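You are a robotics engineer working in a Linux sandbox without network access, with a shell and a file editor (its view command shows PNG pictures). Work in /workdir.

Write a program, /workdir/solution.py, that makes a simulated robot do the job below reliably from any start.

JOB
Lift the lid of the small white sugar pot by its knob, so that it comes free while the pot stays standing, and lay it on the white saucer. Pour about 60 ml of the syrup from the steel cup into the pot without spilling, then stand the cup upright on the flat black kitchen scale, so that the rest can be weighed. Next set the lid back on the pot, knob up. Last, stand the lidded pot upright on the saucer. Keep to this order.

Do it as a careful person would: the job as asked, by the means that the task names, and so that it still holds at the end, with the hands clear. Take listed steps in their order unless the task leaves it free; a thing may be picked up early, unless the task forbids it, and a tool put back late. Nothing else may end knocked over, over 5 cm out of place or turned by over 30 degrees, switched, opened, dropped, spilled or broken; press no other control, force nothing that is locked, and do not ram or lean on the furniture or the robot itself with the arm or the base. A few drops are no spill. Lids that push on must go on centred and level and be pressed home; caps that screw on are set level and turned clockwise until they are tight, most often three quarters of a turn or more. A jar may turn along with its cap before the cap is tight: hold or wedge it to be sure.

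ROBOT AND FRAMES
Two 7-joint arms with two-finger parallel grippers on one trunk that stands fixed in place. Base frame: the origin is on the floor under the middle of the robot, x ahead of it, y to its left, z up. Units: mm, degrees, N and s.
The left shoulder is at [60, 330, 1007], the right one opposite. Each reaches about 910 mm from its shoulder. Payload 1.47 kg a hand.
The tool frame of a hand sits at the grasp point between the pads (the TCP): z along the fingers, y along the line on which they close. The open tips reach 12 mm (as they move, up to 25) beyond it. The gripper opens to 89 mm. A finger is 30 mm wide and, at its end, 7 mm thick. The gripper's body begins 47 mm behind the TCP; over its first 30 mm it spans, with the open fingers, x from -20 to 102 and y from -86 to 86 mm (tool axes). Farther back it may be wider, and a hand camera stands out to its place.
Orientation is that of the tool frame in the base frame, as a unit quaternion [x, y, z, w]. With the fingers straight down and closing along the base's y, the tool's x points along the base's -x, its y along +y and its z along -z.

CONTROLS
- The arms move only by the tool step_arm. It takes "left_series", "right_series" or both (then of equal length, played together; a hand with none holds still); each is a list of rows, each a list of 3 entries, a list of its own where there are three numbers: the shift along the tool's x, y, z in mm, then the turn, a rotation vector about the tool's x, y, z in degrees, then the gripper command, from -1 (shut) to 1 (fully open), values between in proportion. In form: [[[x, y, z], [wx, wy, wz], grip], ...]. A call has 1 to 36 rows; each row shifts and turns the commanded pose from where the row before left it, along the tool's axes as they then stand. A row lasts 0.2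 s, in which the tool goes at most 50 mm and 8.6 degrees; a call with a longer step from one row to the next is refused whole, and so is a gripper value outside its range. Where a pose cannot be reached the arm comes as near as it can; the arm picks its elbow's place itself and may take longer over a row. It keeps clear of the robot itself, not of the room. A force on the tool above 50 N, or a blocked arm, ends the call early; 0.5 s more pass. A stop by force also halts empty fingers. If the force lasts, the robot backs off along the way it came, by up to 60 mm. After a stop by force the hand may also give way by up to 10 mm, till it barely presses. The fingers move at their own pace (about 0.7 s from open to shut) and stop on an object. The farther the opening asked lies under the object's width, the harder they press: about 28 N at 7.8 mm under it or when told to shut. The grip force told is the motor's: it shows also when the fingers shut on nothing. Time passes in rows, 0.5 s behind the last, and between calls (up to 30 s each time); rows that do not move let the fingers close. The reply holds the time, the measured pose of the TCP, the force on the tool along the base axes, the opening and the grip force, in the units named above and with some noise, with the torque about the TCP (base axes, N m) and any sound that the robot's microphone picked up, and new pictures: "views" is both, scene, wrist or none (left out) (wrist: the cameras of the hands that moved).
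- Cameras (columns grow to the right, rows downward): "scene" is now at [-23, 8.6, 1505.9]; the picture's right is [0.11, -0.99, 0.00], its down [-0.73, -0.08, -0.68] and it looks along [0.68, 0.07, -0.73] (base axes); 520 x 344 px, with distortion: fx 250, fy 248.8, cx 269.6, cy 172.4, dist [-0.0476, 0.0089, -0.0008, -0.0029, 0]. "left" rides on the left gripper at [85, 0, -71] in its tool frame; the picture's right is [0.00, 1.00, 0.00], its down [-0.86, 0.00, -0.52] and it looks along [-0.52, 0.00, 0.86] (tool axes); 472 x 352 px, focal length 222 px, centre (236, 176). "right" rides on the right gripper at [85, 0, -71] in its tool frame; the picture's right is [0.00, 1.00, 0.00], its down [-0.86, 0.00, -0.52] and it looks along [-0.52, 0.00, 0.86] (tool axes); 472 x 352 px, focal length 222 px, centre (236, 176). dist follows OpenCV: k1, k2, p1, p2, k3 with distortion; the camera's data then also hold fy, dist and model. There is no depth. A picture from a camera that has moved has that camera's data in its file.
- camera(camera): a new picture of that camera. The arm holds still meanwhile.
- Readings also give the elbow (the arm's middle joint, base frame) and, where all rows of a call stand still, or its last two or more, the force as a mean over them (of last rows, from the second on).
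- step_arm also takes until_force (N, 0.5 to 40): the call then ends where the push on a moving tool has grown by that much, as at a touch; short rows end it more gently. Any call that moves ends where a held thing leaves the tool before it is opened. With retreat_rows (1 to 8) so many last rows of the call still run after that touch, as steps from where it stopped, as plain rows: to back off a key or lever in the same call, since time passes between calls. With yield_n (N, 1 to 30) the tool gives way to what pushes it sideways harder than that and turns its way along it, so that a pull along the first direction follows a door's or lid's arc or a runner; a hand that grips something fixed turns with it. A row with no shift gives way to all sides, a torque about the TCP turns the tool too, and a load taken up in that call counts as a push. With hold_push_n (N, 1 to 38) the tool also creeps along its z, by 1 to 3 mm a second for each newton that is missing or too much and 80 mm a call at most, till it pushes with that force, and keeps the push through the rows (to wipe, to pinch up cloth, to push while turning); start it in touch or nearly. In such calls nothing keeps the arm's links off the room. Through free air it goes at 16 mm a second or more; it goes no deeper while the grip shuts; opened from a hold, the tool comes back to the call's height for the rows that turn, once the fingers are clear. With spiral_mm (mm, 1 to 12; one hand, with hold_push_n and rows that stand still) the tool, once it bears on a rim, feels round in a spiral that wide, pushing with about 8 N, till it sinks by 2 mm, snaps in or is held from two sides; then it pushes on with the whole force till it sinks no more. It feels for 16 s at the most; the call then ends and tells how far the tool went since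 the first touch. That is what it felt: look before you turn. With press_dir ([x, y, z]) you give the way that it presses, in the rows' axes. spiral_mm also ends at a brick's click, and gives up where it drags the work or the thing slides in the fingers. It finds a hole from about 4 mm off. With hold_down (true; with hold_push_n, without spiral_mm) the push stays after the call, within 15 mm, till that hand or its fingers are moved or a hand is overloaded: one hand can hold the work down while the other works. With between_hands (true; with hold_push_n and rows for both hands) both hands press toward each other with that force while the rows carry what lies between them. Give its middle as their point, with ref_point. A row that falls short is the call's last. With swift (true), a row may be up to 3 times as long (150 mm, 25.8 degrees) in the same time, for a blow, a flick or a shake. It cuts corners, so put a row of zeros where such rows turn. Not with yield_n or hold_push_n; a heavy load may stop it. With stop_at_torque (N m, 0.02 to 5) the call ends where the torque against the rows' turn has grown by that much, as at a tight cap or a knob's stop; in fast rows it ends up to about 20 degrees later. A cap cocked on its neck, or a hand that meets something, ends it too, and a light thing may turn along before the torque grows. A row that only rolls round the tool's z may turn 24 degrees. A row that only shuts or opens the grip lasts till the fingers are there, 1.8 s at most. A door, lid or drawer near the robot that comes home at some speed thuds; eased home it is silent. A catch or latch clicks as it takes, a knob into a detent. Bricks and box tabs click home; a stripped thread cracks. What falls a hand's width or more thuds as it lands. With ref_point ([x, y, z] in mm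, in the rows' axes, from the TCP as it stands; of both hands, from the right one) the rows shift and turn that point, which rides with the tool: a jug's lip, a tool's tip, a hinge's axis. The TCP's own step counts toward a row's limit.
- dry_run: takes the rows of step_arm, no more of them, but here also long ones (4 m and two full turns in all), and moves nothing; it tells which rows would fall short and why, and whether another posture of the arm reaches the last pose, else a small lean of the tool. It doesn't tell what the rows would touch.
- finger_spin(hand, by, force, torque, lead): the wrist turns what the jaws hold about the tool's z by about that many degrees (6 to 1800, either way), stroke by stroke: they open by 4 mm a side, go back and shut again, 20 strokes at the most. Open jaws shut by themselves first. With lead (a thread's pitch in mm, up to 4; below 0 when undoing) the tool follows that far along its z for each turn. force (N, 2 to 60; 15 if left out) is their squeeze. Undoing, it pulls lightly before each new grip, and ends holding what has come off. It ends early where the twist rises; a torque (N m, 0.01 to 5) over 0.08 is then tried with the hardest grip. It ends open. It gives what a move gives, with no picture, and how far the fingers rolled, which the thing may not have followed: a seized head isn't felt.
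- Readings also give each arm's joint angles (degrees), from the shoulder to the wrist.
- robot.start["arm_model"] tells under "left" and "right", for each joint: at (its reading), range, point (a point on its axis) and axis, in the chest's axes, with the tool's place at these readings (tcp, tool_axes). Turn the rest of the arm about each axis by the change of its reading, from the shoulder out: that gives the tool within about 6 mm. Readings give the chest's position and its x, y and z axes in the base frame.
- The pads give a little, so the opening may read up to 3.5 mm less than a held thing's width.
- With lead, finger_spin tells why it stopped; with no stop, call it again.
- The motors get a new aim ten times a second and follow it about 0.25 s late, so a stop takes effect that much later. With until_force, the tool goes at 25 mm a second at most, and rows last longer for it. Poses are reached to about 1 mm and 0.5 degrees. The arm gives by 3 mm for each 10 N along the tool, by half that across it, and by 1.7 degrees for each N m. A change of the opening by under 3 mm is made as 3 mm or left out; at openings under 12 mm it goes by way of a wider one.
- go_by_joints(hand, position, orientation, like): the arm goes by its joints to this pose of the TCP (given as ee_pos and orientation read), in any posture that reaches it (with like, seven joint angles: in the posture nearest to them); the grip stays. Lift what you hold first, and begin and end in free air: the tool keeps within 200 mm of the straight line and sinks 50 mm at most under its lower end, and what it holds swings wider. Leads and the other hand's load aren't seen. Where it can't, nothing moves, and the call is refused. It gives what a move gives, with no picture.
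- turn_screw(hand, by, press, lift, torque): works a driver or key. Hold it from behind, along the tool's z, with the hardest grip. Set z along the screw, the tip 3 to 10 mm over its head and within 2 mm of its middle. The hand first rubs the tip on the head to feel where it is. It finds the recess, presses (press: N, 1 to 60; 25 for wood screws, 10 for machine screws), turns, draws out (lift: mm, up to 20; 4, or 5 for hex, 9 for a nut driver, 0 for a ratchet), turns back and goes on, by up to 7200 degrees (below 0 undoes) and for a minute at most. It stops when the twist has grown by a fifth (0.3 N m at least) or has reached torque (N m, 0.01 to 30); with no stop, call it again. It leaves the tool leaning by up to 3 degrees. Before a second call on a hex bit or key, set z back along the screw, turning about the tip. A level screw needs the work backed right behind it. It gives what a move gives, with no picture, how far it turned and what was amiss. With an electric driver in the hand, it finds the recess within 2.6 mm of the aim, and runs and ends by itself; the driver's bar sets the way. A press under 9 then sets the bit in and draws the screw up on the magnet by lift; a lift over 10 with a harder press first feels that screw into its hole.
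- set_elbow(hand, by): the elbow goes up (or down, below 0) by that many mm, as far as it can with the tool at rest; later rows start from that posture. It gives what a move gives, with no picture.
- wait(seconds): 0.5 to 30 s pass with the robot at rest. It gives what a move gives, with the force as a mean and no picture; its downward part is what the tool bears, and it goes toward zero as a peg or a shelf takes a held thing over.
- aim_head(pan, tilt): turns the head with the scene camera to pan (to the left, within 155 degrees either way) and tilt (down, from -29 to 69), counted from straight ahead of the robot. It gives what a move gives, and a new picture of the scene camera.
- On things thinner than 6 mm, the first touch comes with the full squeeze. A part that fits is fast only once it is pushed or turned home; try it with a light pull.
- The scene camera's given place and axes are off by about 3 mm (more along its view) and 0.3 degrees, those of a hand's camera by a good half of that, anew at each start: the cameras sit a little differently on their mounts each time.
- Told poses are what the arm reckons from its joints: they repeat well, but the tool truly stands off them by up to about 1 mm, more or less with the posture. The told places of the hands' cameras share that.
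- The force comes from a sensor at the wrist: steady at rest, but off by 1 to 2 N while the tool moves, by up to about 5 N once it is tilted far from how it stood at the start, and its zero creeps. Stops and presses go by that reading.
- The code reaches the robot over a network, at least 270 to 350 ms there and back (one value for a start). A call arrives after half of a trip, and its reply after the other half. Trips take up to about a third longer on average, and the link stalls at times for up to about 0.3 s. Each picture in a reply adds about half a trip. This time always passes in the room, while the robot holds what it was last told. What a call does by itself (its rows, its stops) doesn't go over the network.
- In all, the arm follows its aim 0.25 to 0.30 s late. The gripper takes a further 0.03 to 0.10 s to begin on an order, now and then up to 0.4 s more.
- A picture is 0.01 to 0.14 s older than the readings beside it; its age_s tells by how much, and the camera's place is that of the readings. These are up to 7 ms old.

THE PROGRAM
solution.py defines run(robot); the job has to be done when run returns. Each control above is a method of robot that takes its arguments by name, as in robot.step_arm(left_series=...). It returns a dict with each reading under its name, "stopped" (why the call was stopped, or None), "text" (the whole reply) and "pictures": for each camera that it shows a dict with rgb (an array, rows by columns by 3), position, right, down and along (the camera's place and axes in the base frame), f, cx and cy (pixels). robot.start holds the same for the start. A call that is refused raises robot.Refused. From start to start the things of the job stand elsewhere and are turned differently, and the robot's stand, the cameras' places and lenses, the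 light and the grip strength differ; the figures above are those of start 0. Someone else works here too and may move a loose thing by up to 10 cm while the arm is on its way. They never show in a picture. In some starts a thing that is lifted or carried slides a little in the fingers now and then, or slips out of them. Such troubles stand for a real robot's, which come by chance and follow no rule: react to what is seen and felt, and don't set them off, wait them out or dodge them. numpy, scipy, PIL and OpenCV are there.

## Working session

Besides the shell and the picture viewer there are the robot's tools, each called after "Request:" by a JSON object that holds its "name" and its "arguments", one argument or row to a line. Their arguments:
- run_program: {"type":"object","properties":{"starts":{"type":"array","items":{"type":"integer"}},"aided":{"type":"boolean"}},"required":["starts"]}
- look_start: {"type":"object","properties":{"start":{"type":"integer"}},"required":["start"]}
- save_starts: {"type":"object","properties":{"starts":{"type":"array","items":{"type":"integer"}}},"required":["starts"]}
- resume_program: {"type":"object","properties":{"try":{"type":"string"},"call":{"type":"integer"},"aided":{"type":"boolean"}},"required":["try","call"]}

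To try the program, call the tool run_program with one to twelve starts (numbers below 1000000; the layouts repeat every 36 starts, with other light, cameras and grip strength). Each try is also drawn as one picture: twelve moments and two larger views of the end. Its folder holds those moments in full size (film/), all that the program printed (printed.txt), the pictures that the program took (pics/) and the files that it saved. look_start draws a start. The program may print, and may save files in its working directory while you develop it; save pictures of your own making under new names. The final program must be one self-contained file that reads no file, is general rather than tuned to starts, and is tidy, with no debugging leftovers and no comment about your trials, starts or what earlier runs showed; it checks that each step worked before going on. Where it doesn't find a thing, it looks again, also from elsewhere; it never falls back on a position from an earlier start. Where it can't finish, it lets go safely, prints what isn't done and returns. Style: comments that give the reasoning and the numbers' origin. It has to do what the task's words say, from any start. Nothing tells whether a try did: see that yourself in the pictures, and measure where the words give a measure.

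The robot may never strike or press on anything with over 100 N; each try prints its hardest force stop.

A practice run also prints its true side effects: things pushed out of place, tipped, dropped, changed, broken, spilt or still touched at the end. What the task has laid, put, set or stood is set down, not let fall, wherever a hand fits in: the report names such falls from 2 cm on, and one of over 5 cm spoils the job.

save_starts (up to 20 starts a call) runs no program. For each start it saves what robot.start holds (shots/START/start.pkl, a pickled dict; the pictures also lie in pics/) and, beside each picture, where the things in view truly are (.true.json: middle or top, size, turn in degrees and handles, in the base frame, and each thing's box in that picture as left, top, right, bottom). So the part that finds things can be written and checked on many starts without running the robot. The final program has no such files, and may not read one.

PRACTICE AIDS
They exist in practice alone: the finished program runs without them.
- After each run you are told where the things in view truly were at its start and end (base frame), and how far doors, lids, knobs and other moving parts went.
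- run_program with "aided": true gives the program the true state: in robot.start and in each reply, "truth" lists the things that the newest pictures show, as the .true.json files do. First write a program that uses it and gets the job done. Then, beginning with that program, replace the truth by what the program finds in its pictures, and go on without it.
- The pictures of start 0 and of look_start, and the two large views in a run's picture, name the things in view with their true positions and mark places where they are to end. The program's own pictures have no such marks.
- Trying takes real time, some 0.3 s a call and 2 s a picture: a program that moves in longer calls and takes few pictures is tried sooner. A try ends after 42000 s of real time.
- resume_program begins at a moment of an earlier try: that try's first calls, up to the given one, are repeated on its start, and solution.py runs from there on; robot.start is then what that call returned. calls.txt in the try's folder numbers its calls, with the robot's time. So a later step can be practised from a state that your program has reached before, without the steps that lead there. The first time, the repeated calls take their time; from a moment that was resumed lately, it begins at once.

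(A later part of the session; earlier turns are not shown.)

```bash
cd /workdir/dev; ls; wc -l p*.py dev_tail.py; cat build.sh; cat p1_head.py p2_see.py
```

```text
build.sh
data.py
dev_tail.py
e1.py
e2.py
e3.py
e4.py
e5.py
mk.sh
mont.py
p1_head.py
p2_see.py
p3_cup.py
p4_arm.py
p5_job.py
see.py
t1.py
t2.py
t3.py
t4.py
t5.py
t6.py
t7.py
vt.py
xlib.py
   89 p1_head.py
  261 p2_see.py
   79 p3_cup.py
  211 p4_arm.py
  478 p5_job.py
   61 dev_tail.py
 1179 total
#!/bin/bash
cd /workdir/dev
cat p1_head.py p2_see.py p3_cup.py p4_arm.py p5_job.py > ../solution.py
[ "$1" = dev ] && cat dev_tail.py >> ../solution.py
python3 -c "exec(open('../solution.py').read())" && wc -l ../solution.py
"""Pour 60 ml of syrup into the sugar pot: lid off, pour, cup on the scale, lid on, pot on the saucer.

Things are found by matching their known outlines to the edges in the pictures: first roughly
with the head camera and both hand cameras, then again from close by before every grasp and
every setting down, since they may be moved meanwhile. The syrup is metered by geometry: the
hand's camera reads the level in the held cup, and the cup is tilted to the angle at which it
can keep only the wanted rest.

Units are mm, degrees, N and ml, in the base frame unless said otherwise. The sizes of the
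things were measured in calibrated pictures; those of the hand and arm are from the data sheet.
"""
import itertools

import cv2
import numpy as np
from scipy.spatial.transform import Rotation, Slerp

UP = np.array([0.0, 0.0, 1.0])
FLAT = np.array([1.0, 1.0, 0.0])

# The things. Heights count from a thing's foot.
COUNTER_Z = 900.0
POT_HEIGHT, POT_RIM_R, POT_MOUTH_R = 65.0, 38.0, 33.8
POT_BELLY_R, POT_BELLY_Z = 44.5, 30.0
LID_R, LID_EDGE_Z = 39.2, 9.0        # the lid's foot is its flange, which sinks into the pot
KNOB_R, KNOB_Z, KNOB_WIDTH = 9.2, 32.0, 19.5
LID_HEIGHT = 36.0
LID_ON_POT, LID_ON_SAUCER = 58.0, 6.0    # height of the lid's foot over that of its support
SAUCER_R, SAUCER_HEIGHT, WELL_R, WELL_Z = 75.0, 19.5, 31.5, 5.0
CUP_HEIGHT, CUP_R = 85.0, 36.8
SCALE_LENGTH, SCALE_WIDTH, SCALE_HEIGHT, SCALE_CORNER = 220.0, 170.0, 18.0, 20.0
DISPLAY_AT, PAN_AT = 88.0, -18.0     # along the scale from its middle

# The hand, in the tool frame.
OPEN = 88.8
CAMERA_AT = np.array([85.0, 0.0, -71.0])
CAMERA_AXES = np.array([[0, 1, 0], [-0.855, 0, -0.5185], [-0.5185, 0, 0.855]])


def unit(v):
    return v / np.linalg.norm(v, axis=-1, keepdims=True)


def toward(azimuth):
    a = np.radians(azimuth)
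    return np.stack([np.cos(a), np.sin(a), 0 * a], -1)


def azimuth_of(v):
    return float(np.degrees(np.arctan2(v[1], v[0])))


def apart(a, b):
    """Horizontal distance."""
    return float(np.hypot(a[0] - b[0], a[1] - b[1]))


def turn(vector):
    return Rotation.from_rotvec(vector, degrees=True).as_matrix()


def tip_reach(width):
    """How far the fingertips lie beyond the TCP: they swing on 55 mm links, from 12 to 25 mm."""
    return np.sqrt(55.0 ** 2 - (width / 2 - 8.9) ** 2) - 30.0


def grid(*axes):
    return np.stack(np.meshgrid(*axes, indexing="ij"), -1).reshape(-1, len(axes))


def span(half, step):
    n = int(half / step)
    return np.arange(-n, n + 1) * float(step)


def climb(score, start, steps, rounds=5):
    """Pattern search for the nearest maximum; score takes a batch of parameter rows."""
    best, steps = np.array(start, float), np.array(steps, float)
    moves = np.array(list(itertools.product(*[(0, -1, 1) if s else (0,) for s in steps])))
    for _ in range(rounds):
        for _ in range(6):
            scores = score(best + moves * steps)
            k = scores.argmax()
            best = best + moves[k] * steps
            if k == 0:
                break
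        steps = steps / 2
    return best, float(scores[k])


# ---------------------------------------------------------------- pictures

class View:
    """A picture with its camera, prepared for matching outlines.

    White china on a pale counter has faint edges, so what counts is mostly an edge's direction
    and hardly its strength. All maps have twice the picture's size, for smooth sampling.
    """

    def __init__(self, picture, width=None, mount_error=np.zeros(3)):
        self.picture = picture
        self.axes = np.array([picture["right"], picture["down"], picture["along"]], float)
        self.eye = np.array(picture["position"], float)
        rgb = cv2.resize(picture["rgb"].astype(np.float32), None, fx=2, fy=2,
                         interpolation=cv2.INTER_CUBIC)
        log = np.log(np.maximum(rgb, 0) + 10)    # logarithms make light and colour cast drop out
        self.light = cv2.GaussianBlur(log.mean(2), (0, 0), 1.3)
        self.warmth = cv2.GaussianBlur(log[..., 0] - log[..., 2], (0, 0), 2.0)
        slopes = [(cv2.Sobel(c, cv2.CV_32F, 1, 0) / 4, cv2.Sobel(c, cv2.CV_32F, 0, 1) / 4)
                  for c in (self.light, 1.5 * self.warmth)]
        xx, yy, xy = (sum(s[i] * s[j] for s in slopes) for i, j in ((0, 0), (1, 1), (0, 1)))
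        power = (xx + yy + 4 * np.median(xx + yy))[..., None]    # the median is the grain
        direction = np.dstack([xx - yy, 2 * xy])                 # twice the edge normal's angle
        self.plain = direction / power                           # to judge a match, -1 to 1
        self.broad = cv2.GaussianBlur(self.plain, (0, 0), 1.5)   # to search in coarse steps
        self.sharp = direction / power ** 0.75                   # to centre on the edge
        self.free = np.ones_like(self.light)
        if width is not None:
            self.tool = self.axes.T @ CAMERA_AXES
            self.tcp = self.eye - self.tool @ CAMERA_AT
            self.eye = self.eye + self.tool @ mount_error
            self.hide_fingers(width)

    def hide(self, points):
        hull = cv2.convexHull(np.round(2 * self.project(points)).astype(np.int32))
        cv2.fillConvexPoly(self.free, hull, 0.0)
        cv2.polylines(self.free, [hull], True, 0.0, 7)

    def hide_fingers(self, width):
        tip, inner = tip_reach(width), width / 2
        for side in (-1, 1):
            for x, y, z in ((15, (inner, inner + 7), (tip - 40, tip)),         # pad
                            (16, (inner, inner + 22), (tip - 55, tip - 26)),   # knuckle
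                            (12, (inner + 10, 86), (-47, tip - 47))):          # links
                self.hide(grid((-x, x), side * np.array(y), z) @ self.tool.T + self.tcp)
        self.free[2 * 330:] = 0    # the gripper's body fills the lowest rows

    def project(self, points):
        c = (points - self.eye) @ self.axes.T
        depth = np.maximum(c[..., 2], 1.0)
        x, y, p = c[..., 0] / depth, c[..., 1] / depth, self.picture
        if "dist" in p:
            k1, k2, p1, p2, k3 = p["dist"]
            x, y = np.clip(x, -1.6, 1.6), np.clip(y, -1.6, 1.6)
            r2 = x * x + y * y
            k = 1 + r2 * (k1 + r2 * (k2 + r2 * k3))
            x, y = (x * k + 2 * p1 * x * y + p2 * (r2 + 2 * x * x),
                    y * k + p1 * (r2 + 2 * y * y) + 2 * p2 * x * y)
        return np.stack([p["f"] * x + p["cx"], p.get("fy", p["f"]) * y + p["cy"]], -1)

    @staticmethod
    def at(image, pixels):
        where = (2 * np.clip(pixels, -10, 2000) - 0.5).astype(np.float32)
        return cv2.remap(image, where, None, cv2.INTER_LINEAR)

    def edges(self, field, points, tangents):
        """How well edges run along the curves (rows of points), and which points are in sight."""
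        pixels = self.project(points)
        t = unit(self.project(points + tangents) - pixels + 1e-9)
        f = self.at(field, pixels)
        along = f[..., 0] * (t[..., 1] ** 2 - t[..., 0] ** 2) - 2 * f[..., 1] * t[..., 0] * t[..., 1]
        return along, self.at(self.free, pixels)

    def mean(self, image, points):
        pixels = self.project(points)
        free = self.at(self.free, pixels) + 1e-6
        return (self.at(image, pixels) * free).sum(1) / free.sum(1)


def ring(centres, radius, count=40, axes=UP):
    """Points and tangents of one circle for each centre."""
    axes = np.broadcast_to(axes, centres.shape)
    u = unit(np.cross(axes, [0.3, 0.9, 0.01]))[:, None]
    v = np.cross(axes[:, None], u)
    a = (np.arange(count) * 2 * np.pi / count)[:, None]
    out = u * np.cos(a) + v * np.sin(a)
    return centres[:, None] + np.reshape(radius, (-1, 1, 1)) * out, v * np.cos(a) - u * np.sin(a)


def smooth_step(x, zero, one):
    return np.clip((x - zero) / (one - zero), 0, 1)


class Round:
    """A round thing: rings of (radius, height, points), the first being its top edge.

    A pose is (x, y, z of the foot, swell): the lenses make things look up to 3 % larger or
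    smaller. inside gives the range of the top's brightness against the surroundings (a
    logarithm), and belly whether the pot's body shows under the top.
    """

    fourths, fourth_near = (0.0,), span(2, 2)

    def __init__(self, name, rings, inside, belly=False):
        self.name, self.rings, self.inside, self.belly = name, rings, inside, belly
        self.radius, self.height = rings[0][:2]

    def outline(self, view, poses):
        feet = poses[:, :3]
        size = 1 + np.clip(poses[:, 3], -3, 3) / 100
        parts = [ring(feet + z * UP, r * size, n) for r, z, n in self.rings]
        weights = [np.ones(p.shape[:2]) for p, _ in parts]
        if self.belly:    # nearly a ball, cut off by the top edge above and by the foot below
            middle = feet + POT_BELLY_Z * UP
            points, tangents = ring(middle, POT_BELLY_R * size, 24, unit(view.eye - middle))
            top = (feet + self.height * UP)[:, None]
            ray = view.eye - points
            through = points + ray * ((top - points)[..., 2:] / ray[..., 2:])
            shows = np.linalg.norm(through - top, axis=-1) > self.radius + 2
            parts.append((points, tangents))
            weights.append(shows & (points[..., 2] > feet[:, 2:] + 8))
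        points, tangents = (np.concatenate(p, 1) for p in zip(*parts))
        return points, tangents, np.concatenate(weights, 1)

    def tone(self, view, poses):
        top = poses[:, :3] + self.height * UP
        within = view.mean(view.light, ring(top, 0.6 * self.radius, 12)[0])
        around = view.mean(view.light, ring(top, self.radius + 14, 12)[0])
        low, high = self.inside
        return (smooth_step(within - around, low - 0.2, low)
                * smooth_step(within - around, high + 0.2, high))

    def rough(self, view, poses):
        along, free = view.edges(view.broad, *ring(poses[:, :3] + self.height * UP, self.radius, 28))
        return (along * free).sum(1) / np.maximum(free.sum(1), 17), free.mean(1)


class Slab:
    """The scale: a black rounded rectangle. A pose is (x, y, z of the foot, yaw)."""

    name, height = "scale", SCALE_HEIGHT
    fourths, fourth_near = np.arange(0, 180, 12.0), span(8, 2)

    def __init__(self):
        half = np.array([SCALE_LENGTH, SCALE_WIDTH]) / 2
        sides = [(k, s, t) for k in (0, 1) for s in (-1, 1) for t in np.linspace(-1, 1, 9)]
        self.normals = np.array([np.eye(2)[k] * s for k, s, _ in sides])
        self.points = self.normals * half + np.array(
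            [np.eye(2)[1 - k] * t * (half[1 - k] - SCALE_CORNER) for k, _, t in sides])

    @staticmethod
    def turned(poses, flat):
        return (flat[:, :1] * toward(poses[:, 3])[:, None]
                + flat[:, 1:] * toward(poses[:, 3] + 90)[:, None])

    def placed(self, poses, flat):
        return (poses[:, :3] + self.height * UP)[:, None] + self.turned(poses, flat)

    def outline(self, view, poses):
        points = self.placed(poses, self.points)
        return points, self.turned(poses, self.normals[:, ::-1]), np.ones(points.shape[:2])

    def rough(self, view, poses, need=11):
        """The share of the outline that is dark 13 mm inside and bright 13 mm outside."""
        inner, outer = (view.project(self.placed(poses, (self.points + d * self.normals)[::2]))
                        for d in (-13, 13))
        free = view.at(view.free, inner) * view.at(view.free, outer)
        step = np.clip(view.at(view.light, outer) - view.at(view.light, inner), -0.6, 0.6) / 0.6
        return (step * free).sum(1) / np.maximum(free.sum(1), need), free.mean(1)

    def tone(self, view, poses):
        return smooth_step(self.rough(view, poses, 2)[0], 0.3, 0.6)

    def pan(self, view, pose):
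        """The middle of the weighing pan: it lies away from the end with the bright display."""
        patch = grid(DISPLAY_AT + span(8, 4), span(24, 6))
        ends = [view.mean(view.light, self.placed(pose[None], s * patch))[0] for s in (1, -1)]
        side = np.clip((ends[0] - ends[1]) / 0.3, -1, 1)
        return self.placed(pose[None], np.array([[side * PAN_AT, 0]]))[0, 0]


WHITE, DARK, ANY = (-0.25, 0.7), (-9, -0.55), (-9, 0.3)
LID = Round("lid", [(LID_R, LID_EDGE_Z, 48), (KNOB_R, KNOB_Z + 1, 12)], WHITE)
LIDDED_POT = Round("sugar pot", [(r, z + LID_ON_POT, n) for r, z, n in LID.rings], WHITE, True)
OPEN_POT = Round("open pot", [(POT_MOUTH_R, 63, 40), (POT_RIM_R, 62.5, 24)], ANY, True)
LID_EDGE = Round("lid", LID.rings[:1], (-9, 9))    # in the hand, which shades it and hides the knob
SAUCER = Round("saucer", [(SAUCER_R, SAUCER_HEIGHT, 64)], WHITE)
CUP = Round("cup", [(35.4, 85.5, 48)], DARK)    # the edge that shows is the rim's inner one
SCALE = Slab()


def agreement(view, shape, poses, field, need):
    """The mean match along the outline, less where under the share need of it is in sight."""
    points, tangents, weights = shape.outline(view, poses)
    along, free = view.edges(field, points, tangents)
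    seen = weights * free
    return ((along * seen).sum(1) / np.maximum(seen.sum(1), need * weights.sum(1)),
            seen.sum(1) / weights.sum(1))


def settle(view, shape, pose, slack, need=0.6):
    """The best pose within about slack mm of pose, its score, and the share that is in sight."""
    pixel = np.linalg.norm(pose[:3] + shape.height * UP - view.eye) / view.picture["f"]
    near = span(slack, max(pixel, slack / 7))
    poses = pose + grid(near, near, [0], shape.fourth_near)
    pose = poses[agreement(view, shape, poses, view.broad, need)[0].argmax()]
    pose, _ = climb(lambda p: agreement(view, shape, p, view.sharp, need)[0], pose,
                    [pixel / 2, pixel / 2, 0, 0.5], 4)
    score, seen = agreement(view, shape, pose[None], view.plain, need)
    return pose, float(score[0] * shape.tone(view, pose[None])[0]), float(seen[0])


def search(views, shape, middle, radius, count=6):
    """Places of a thing standing at middle's height within radius of it: (score, pose), best first."""
    pixel = min(np.linalg.norm(middle + shape.height * UP - v.eye) / v.picture["f"] for v in views)
    step = 14.0 if shape is SCALE else 1.7 * pixel
    offsets = span(radius, step)
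    flat = grid(offsets, offsets)
    best, best_fourth = np.full(len(flat), -1.0), np.zeros(len(flat))
    for fourth in shape.fourths:
        poses = np.column_stack([flat + middle[:2], np.tile([middle[2], fourth], (len(flat), 1))])
        total, weight = 0.0, 0.0
        for view in views:
            score, seen = np.hstack([shape.rough(view, part)
                                     for part in np.array_split(poses, len(poses) // 8000 + 1)])
            # The cameras disagree by some mm, so each may shift its vote by one step.
            score = cv2.dilate(score.reshape(len(offsets), -1), np.ones((3, 3))).ravel()
            total, weight = total + score * seen, weight + seen
        score = total / (weight + 0.3)
        best_fourth[score > best] = fourth
        best = np.maximum(best, score)
    found = []
    for _ in range(count):
        k = best.argmax()
        pose = np.array([*(flat[k] + middle[:2]), middle[2], best_fourth[k]])
        best[np.hypot(*(flat - flat[k]).T) < 5 * step] = -1
        poses, scores, seen = map(np.array, zip(*[settle(v, shape, pose, 2 * step) for v in views]))
        # A thing that only one of several cameras can see is less sure.
        score = scores @ seen / (seen.sum() + (0.3 if len(views) > 1 else 1e-6))
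        found.append((float(score), poses[(scores * seen).argmax()]))
    return sorted(found, key=lambda f: -f[0])


def mount_error(views):
    """How far a hand's camera sits off its told place (tool frame), from its open fingers."""
    ends = np.array([[[10.6, 44.4, 9.8], [-9.4, 44.4, 9.8]],     # a pad's front edge
                     [[-13.9, 44.4, 5.8], [-13.9, 44.4, -12.2]],    # its lower edge
                     [[15.6, 51.0, 7.8], [15.6, 51.0, -2.2]],     # the finger's back
                     [[15.6, 46.5, 9.8], [15.6, 50.5, 9.8]]])    # its tip
    ends = np.concatenate([ends, ends * [1, -1, 1]])
    points = np.linspace(ends[:, 0], ends[:, 1], 10, axis=1).reshape(-1, 3)
    tangents = np.repeat(unit(ends[:, 1] - ends[:, 0]), 10, 0)

    def score(errors):
        return sum(v.edges(v.sharp, (points - errors[:, None]) @ v.tool.T + v.tcp,
                           tangents @ v.tool.T)[0].mean(1) for v in views)

    errors = grid(span(6, 0.7), span(6, 0.7), span(10, 1.5)) @ CAMERA_AXES
    return climb(score, errors[score(errors).argmax()], [0.5] * 3, 4)[0]
```

```bash
cd /workdir/dev; cat p3_cup.py p4_arm.py
```

```text
# ---------------------------------------------------------------- the syrup

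CUP_INNER_R, CUP_TAPER, CUP_DEPTH = 35.6, 0.063, 83.5    # radius at the rim, its loss per mm
SLICES = np.arange(0.125, CUP_DEPTH, 0.25)               # depths under the rim
SLICE_R = CUP_INNER_R - CUP_TAPER * SLICES
HELD_BACK = 1.3    # syrup stops running while its level is still this far over the lip


def volume_at(depth):
    """What the upright cup holds when the level is depth under the rim."""
    wet = np.clip((SLICES - depth) / 0.25 + 0.5, 0, 1)
    return float(np.pi * SLICE_R ** 2 @ wet * 0.25 / 1000)


def tilt_keeping(volume):
    """The tilt at which the cup runs out down to this volume: a sum of circle segments."""
    tilts = np.radians(np.arange(5.0, 90.0, 0.5))[:, None]
    chord = CUP_INNER_R - (SLICES * np.cos(tilts) + HELD_BACK) / np.sin(tilts)
    c = np.clip(chord / SLICE_R, -1, 1)
    kept = (SLICE_R ** 2 * (np.arccos(c) - c * np.sqrt(1 - c * c))).sum(1) * 0.25 / 1000
    return float(np.degrees(np.interp(-volume, -kept, tilts[:, 0])))


def darker_inside(view, points, middles, gap):
    """How clearly the picture darkens from gap mm outside the curves to gap mm inside."""
    out = gap * unit(points - middles[:, None])
    outer, inner = view.project(points + out), view.project(points - out)
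    in_sight = ((outer > 2) & (outer < np.array(view.picture["rgb"].shape[1::-1]) - 2)).all(-1)
    step = np.tanh((view.at(view.light, outer) - view.at(view.light, inner)) / 0.25)
    return (step * in_sight).sum(1) / np.maximum(in_sight.sum(1), 0.6 * points.shape[1])


def rim_score(view, rims, axes):
    return darker_inside(view, ring(rims, CUP_INNER_R, 64, axes)[0], rims, 0.45)


def find_rim(view, rim, axis, slack):
    """The held cup's rim near where it should be, and its score."""
    rims = rim + grid(span(slack, 0.8), span(slack, 0.8), span(slack, 1.6)) @ view.axes
    scores = np.hstack([rim_score(view, part, axis) for part in np.array_split(rims, 8)])
    return climb(lambda r: rim_score(view, r, axis), rims[scores.argmax()], [0.4] * 3, 3)


def read_cup(view, rim):
    """Rim's middle, axis, syrup depth under the rim and the two scores of a nearly upright cup.

    A circle seen almost face on hardly shows its tilt, but the syrup's edge lies deeper on the
    same axis, so the two circles together do. Parameters: rim, the axis' slopes, depth.
    """
    def axes_of(p):
        return unit(np.column_stack([p[:, 3:5], np.ones(len(p))]))

    def level_score(p):
        rims, axes = p[:, :3], axes_of(p)
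        out = ring(0 * rims, 1.0, 64, axes)[0]
        rise = axes[:, 2:]
        depth = (CUP_INNER_R * out[..., 2] + p[:, 5:] * rise) / (rise + CUP_TAPER * out[..., 2])
        points = (rims[:, None] - depth[..., None] * axes[:, None]
                  + (CUP_INNER_R - CUP_TAPER * depth)[..., None] * out)
        return darker_inside(view, points, rims - p[:, 5:] * axes, 0.7)

    def both(p):
        return rim_score(view, p[:, :3], axes_of(p)) + level_score(p) * (p[:, 5] > 11)

    # A cup between two pads can only swing about the line that joins them.
    side = unit(view.tool[:2, 1])
    ahead = np.array([-side[1], side[0]])
    starts = []
    for swing in (0.0, -0.2, 0.2):
        found, _ = find_rim(view, rim, unit(np.append(swing * ahead, 1)), 10)
        g = grid(swing + span(0.12, 0.02), span(0.06, 0.02), np.arange(14, 80, 1.0))
        p = np.column_stack([np.tile(found, (len(g), 1)), g[:, :1] * ahead + g[:, 1:2] * side, g[:, 2]])
        starts.append(climb(both, p[level_score(p).argmax()], [0.3, 0.3, 0.4, 0.008, 0.008, 0.5], 3))
    best = max(starts, key=lambda s: s[1])[0][None]
    axis = axes_of(best)
    return (best[0, :3], axis[0], float(best[0, 5]),
            float(rim_score(view, best[:, :3], axis)[0]), float(level_score(best)[0]))


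# ---------------------------------------------------------------- the arms

class Trouble(Exception):
    """A step went wrong; it can be tried again after a fresh look."""


def aimed(heading, pitch):
    """Tool axes with the fingers leaning from straight down toward heading, the camera ahead.

    So the camera looks down on the work, and the last joint is in the middle of its range.
    """
    ahead, c, s = toward(heading), np.cos(np.radians(pitch)), np.sin(np.radians(pitch))
    x, z = c * ahead + s * UP, s * ahead - c * UP
    return np.column_stack([x, np.cross(z, x), z])


def backed(pose, distance):
    """The pose drawn back along the fingers."""
    return pose[0] - distance * pose[1][:, 2], pose[1]


def hand_points(width):
    """Points on the underside of the hand and wrist, in the tool frame."""
    tip, inner = tip_reach(width), width / 2
    half = np.concatenate([
        grid((-15, 0, 15), (inner, inner + 7), tip - np.arange(0, 30, 9)),    # finger
        grid((-16, 16), (inner, inner + 22), tip - np.arange(27, 60, 10)),    # knuckle
        grid((-20, 20), np.linspace(0, 86, 7), (-47, -62, -77)),              # links
        grid((-40,), (0, 25, 50), np.arange(-90, -200, -20))])                # body
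    return np.concatenate([half, half * [1, -1, 1]])


class Hand:
    # From the arm's model: the wrist point is 247 mm behind the TCP and 76 mm off the tool's
    # axis, and can get 649 mm from the shoulder.
    WRIST_BACK, WRIST_OFF, ARM = 246.7, 76.0, 649.0

    def __init__(self, robot, side):
        self.robot, self.side = robot, side
        self.outward = 1 if side == "left" else -1
        self.shoulder = np.add(robot.start["chest position"],
                               robot.start["arm_model"][side]["point"][0])
        self.command = 1.0
        self.mount_error, self.mount_views = np.zeros(3), []
        self.grasp = None    # how it holds what it holds
        self.parked = False
        self.read(robot.start)

    def read(self, reply):
        self.reply = reply
        self.pose = (np.array(reply[self.side + "_ee_pos"], float),
                     Rotation.from_quat(reply[self.side + "_orientation"]).as_matrix())
        self.width = reply[self.side + "_width"]

    def heading_to(self, place):
        return azimuth_of(place[:3] - self.shoulder)

    def spare_reach(self, pose):
        z = pose[1][:, 2]
        back = pose[0] - self.WRIST_BACK * z - self.shoulder
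        return self.ARM - np.hypot(back @ z, np.linalg.norm(np.cross(back, z)) - self.WRIST_OFF)

    def rows_through(self, poses):
        """One row from each pose to the next, beginning where the hand is."""
        return [[(a[1].T @ (b[0] - a[0])).tolist(),
                 Rotation.from_matrix(a[1].T @ b[1]).as_rotvec(degrees=True).tolist(), self.command]
                for a, b in zip([self.pose, *poses], poses)]

    def paced(self, poses, speed, spin):
        """The way through poses cut into rows of at most speed mm and spin degrees, with soft ends."""
        places = np.array([p for p, _ in [self.pose, *poses]])
        turns = Rotation.from_matrix([r for _, r in [self.pose, *poses]])
        lengths = np.maximum(np.linalg.norm(np.diff(places, axis=0), axis=1) / speed,
                             np.degrees((turns[:-1].inv() * turns[1:]).magnitude()) / spin)
        marks = np.append(0, np.cumsum(lengths + 1e-6))
        shares = np.ones(int(np.ceil(marks[-1])))
        if len(shares) > 2 and speed > 5:
            shares = np.concatenate([[0.4], shares, [0.4]])
        times = np.minimum(np.cumsum(shares) / shares.sum(), 1) * marks[-1]
        return list(zip(np.column_stack([np.interp(times, marks, c) for c in places.T]),
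                        Slerp(marks, turns)(times).as_matrix()))

    def step(self, rows, **options):
        self.parked = False
        self.read(self.robot.step_arm(**{self.side + "_series": rows}, views="none", **options))
        return self.reply["stopped"]

    def move(self, poses, speed=40.0, spin=7.0, touch=None):
        """Goes through poses. With touch (N) it ends at a touch and tells whether there was one."""
        way = self.paced(poses, speed, spin)
        for i in range(0, len(way), 36):
            stopped = self.step(self.rows_through(way[i:i + 36]),
                                **({"until_force": touch} if touch else {}))
            if self.grasp and self.width < self.grasp.least_width:
                raise Trouble(f"the {self.grasp.name} slipped out of the fingers")
            if stopped and touch and "as much as was asked" in stopped:
                return True
            if stopped:
                raise Trouble(stopped)
        if np.linalg.norm(self.pose[0] - poses[-1][0]) > 6:
            raise Trouble(f"the {self.side} arm fell short")
        return False

    def can_follow(self, poses):
        try:
            reply = self.robot.dry_run(**{self.side + "_series": self.rows_through(poses)})
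        except self.robot.Refused:
            return False
        return f"{self.side} hand would fall short" not in reply

    def grip(self, command):
        self.command = command
        self.step([[[0, 0, 0], [0, 0, 0], command]] * 2)

    def view(self):
        """A new picture, with the fingers and what they hold masked out."""
        picture = self.robot.camera(camera=self.side)["pictures"][self.side]
        view = View(picture, self.width, self.mount_error)
        if len(self.mount_views) < 4 and self.width > OPEN - 0.5:    # four average out the grain
            self.mount_views.append(view)
            self.mount_error = mount_error(self.mount_views)
            view = View(picture, self.width, self.mount_error)
        return view

    def raised(self, heading):
        """High over the near counter, where the camera overlooks it and the arm hides little."""
        return (self.shoulder * FLAT + 400 * toward(heading) + (COUNTER_Z + 350) * UP,
                aimed(heading, 45))

    def unfold(self, heading):
        """Goes to the raised pose by the joints, into the plain posture with the elbow up."""
        place, axes = self.raised(heading)
        self.read(self.robot.go_by_joints(
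            hand=self.side, position=place.tolist(), like=[0, -40, 0, 125, 0, 50, 0],
            orientation=Rotation.from_matrix(axes).as_quat().tolist()))

    def travel(self, pose):
        """Goes to pose with an empty hand, the fingertips above everything on the way."""
        safe = COUNTER_Z + 150

        def risen(p):
            return backed(p, max(0, safe - p[0][2]) / -p[1][2, 2])

        self.move([risen(self.pose), risen(pose), pose])

    def park(self):
        if not self.parked:
            self.travel(self.raised(25 * self.outward))
            self.parked = True


class Grasp:
    """How the hand stands to a held thing, whose frame has its origin at the foot, z along its
    axis and x toward the heading. body lists the thing's outline as (radius, height)."""

    def __init__(self, name, axes, offset, width, least_width, body):
        self.name, self.axes, self.offset = name, axes, offset
        self.width, self.least_width = width, least_width
        self.body = np.concatenate([ring(z * UP[None], r, 20)[0][0] for r, z in body])

    def pose(self, foot, heading, tilt=np.eye(3)):
        frame = tilt @ turn(heading * UP)
        return foot[:3] + frame @ self.offset, frame @ self.axes

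    def thing_at(self, pose):
        """The thing's foot and frame when the hand is at pose."""
        frame = pose[1] @ self.axes.T
        return pose[0] - frame @ self.offset, frame

    def learn(self, pose, foot, axis=None):
        """Takes over where the thing is seen to be in the hand; tells how far off it was."""
        expected, frame = self.thing_at(pose)
        if axis is not None:
            frame = turn(np.degrees(np.cross(frame[:, 2], axis))) @ frame
        self.axes, self.offset = frame.T @ pose[1], frame.T @ (pose[0] - foot)
        return float(np.linalg.norm(foot - expected))

    def body_at(self, pose):
        foot, frame = self.thing_at(pose)
        return self.body @ frame.T + foot

    def points_at(self, pose):
        return np.concatenate([self.body_at(pose), hand_points(self.width) @ pose[1].T + pose[0]])


def knob_grasp(pitch):
    """The knob sits as deep between the pads as lets their lower corner miss the lid's dome,
    which is 12 mm under the knob's middle."""
    axes, p = aimed(0, pitch), np.radians(pitch)
    depth = min((12.0 - 10 * np.sin(p)) / np.cos(p), 9.0)
    offset = KNOB_Z * UP + axes @ [5, 0, depth - tip_reach(KNOB_WIDTH)]
    return Grasp("lid", axes, offset, KNOB_WIDTH, 8.0, [(33, 0), (LID_R, 7), (LID_R, LID_EDGE_Z)])


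def cup_grasp(pitch):
    """As low on the cup as leaves 4 mm between its rim and the palm, 47 mm behind the TCP."""
    axes, p = aimed(0, pitch), np.radians(pitch)
    under_rim = min((43 - CUP_R * np.sin(p)) / np.cos(p), 26.0)
    body = [(CUP_R - CUP_TAPER * d, CUP_HEIGHT - d) for d in np.linspace(0, CUP_HEIGHT, 12)]
    return Grasp("cup", axes, (CUP_HEIGHT - under_rim) * UP, 73.0, 62.0, body)


def pot_grasp(pitch):
    """The belly is as wide as the open hand, and at the rim the pads would only hold the wider
    lid. So the fingertips close on the shoulder, 10 mm over the belly, where it is 85 mm wide."""
    axes = aimed(0, pitch)
    offset = (40 + 0.15 * (pitch - 25)) * UP - 14 * axes[:, 2]
    body = [(30, 0), (40, 14), (POT_BELLY_R, POT_BELLY_Z), (LID_R, 67)]
    return Grasp("sugar pot", axes, offset, 85.0, 70.0, body)
```

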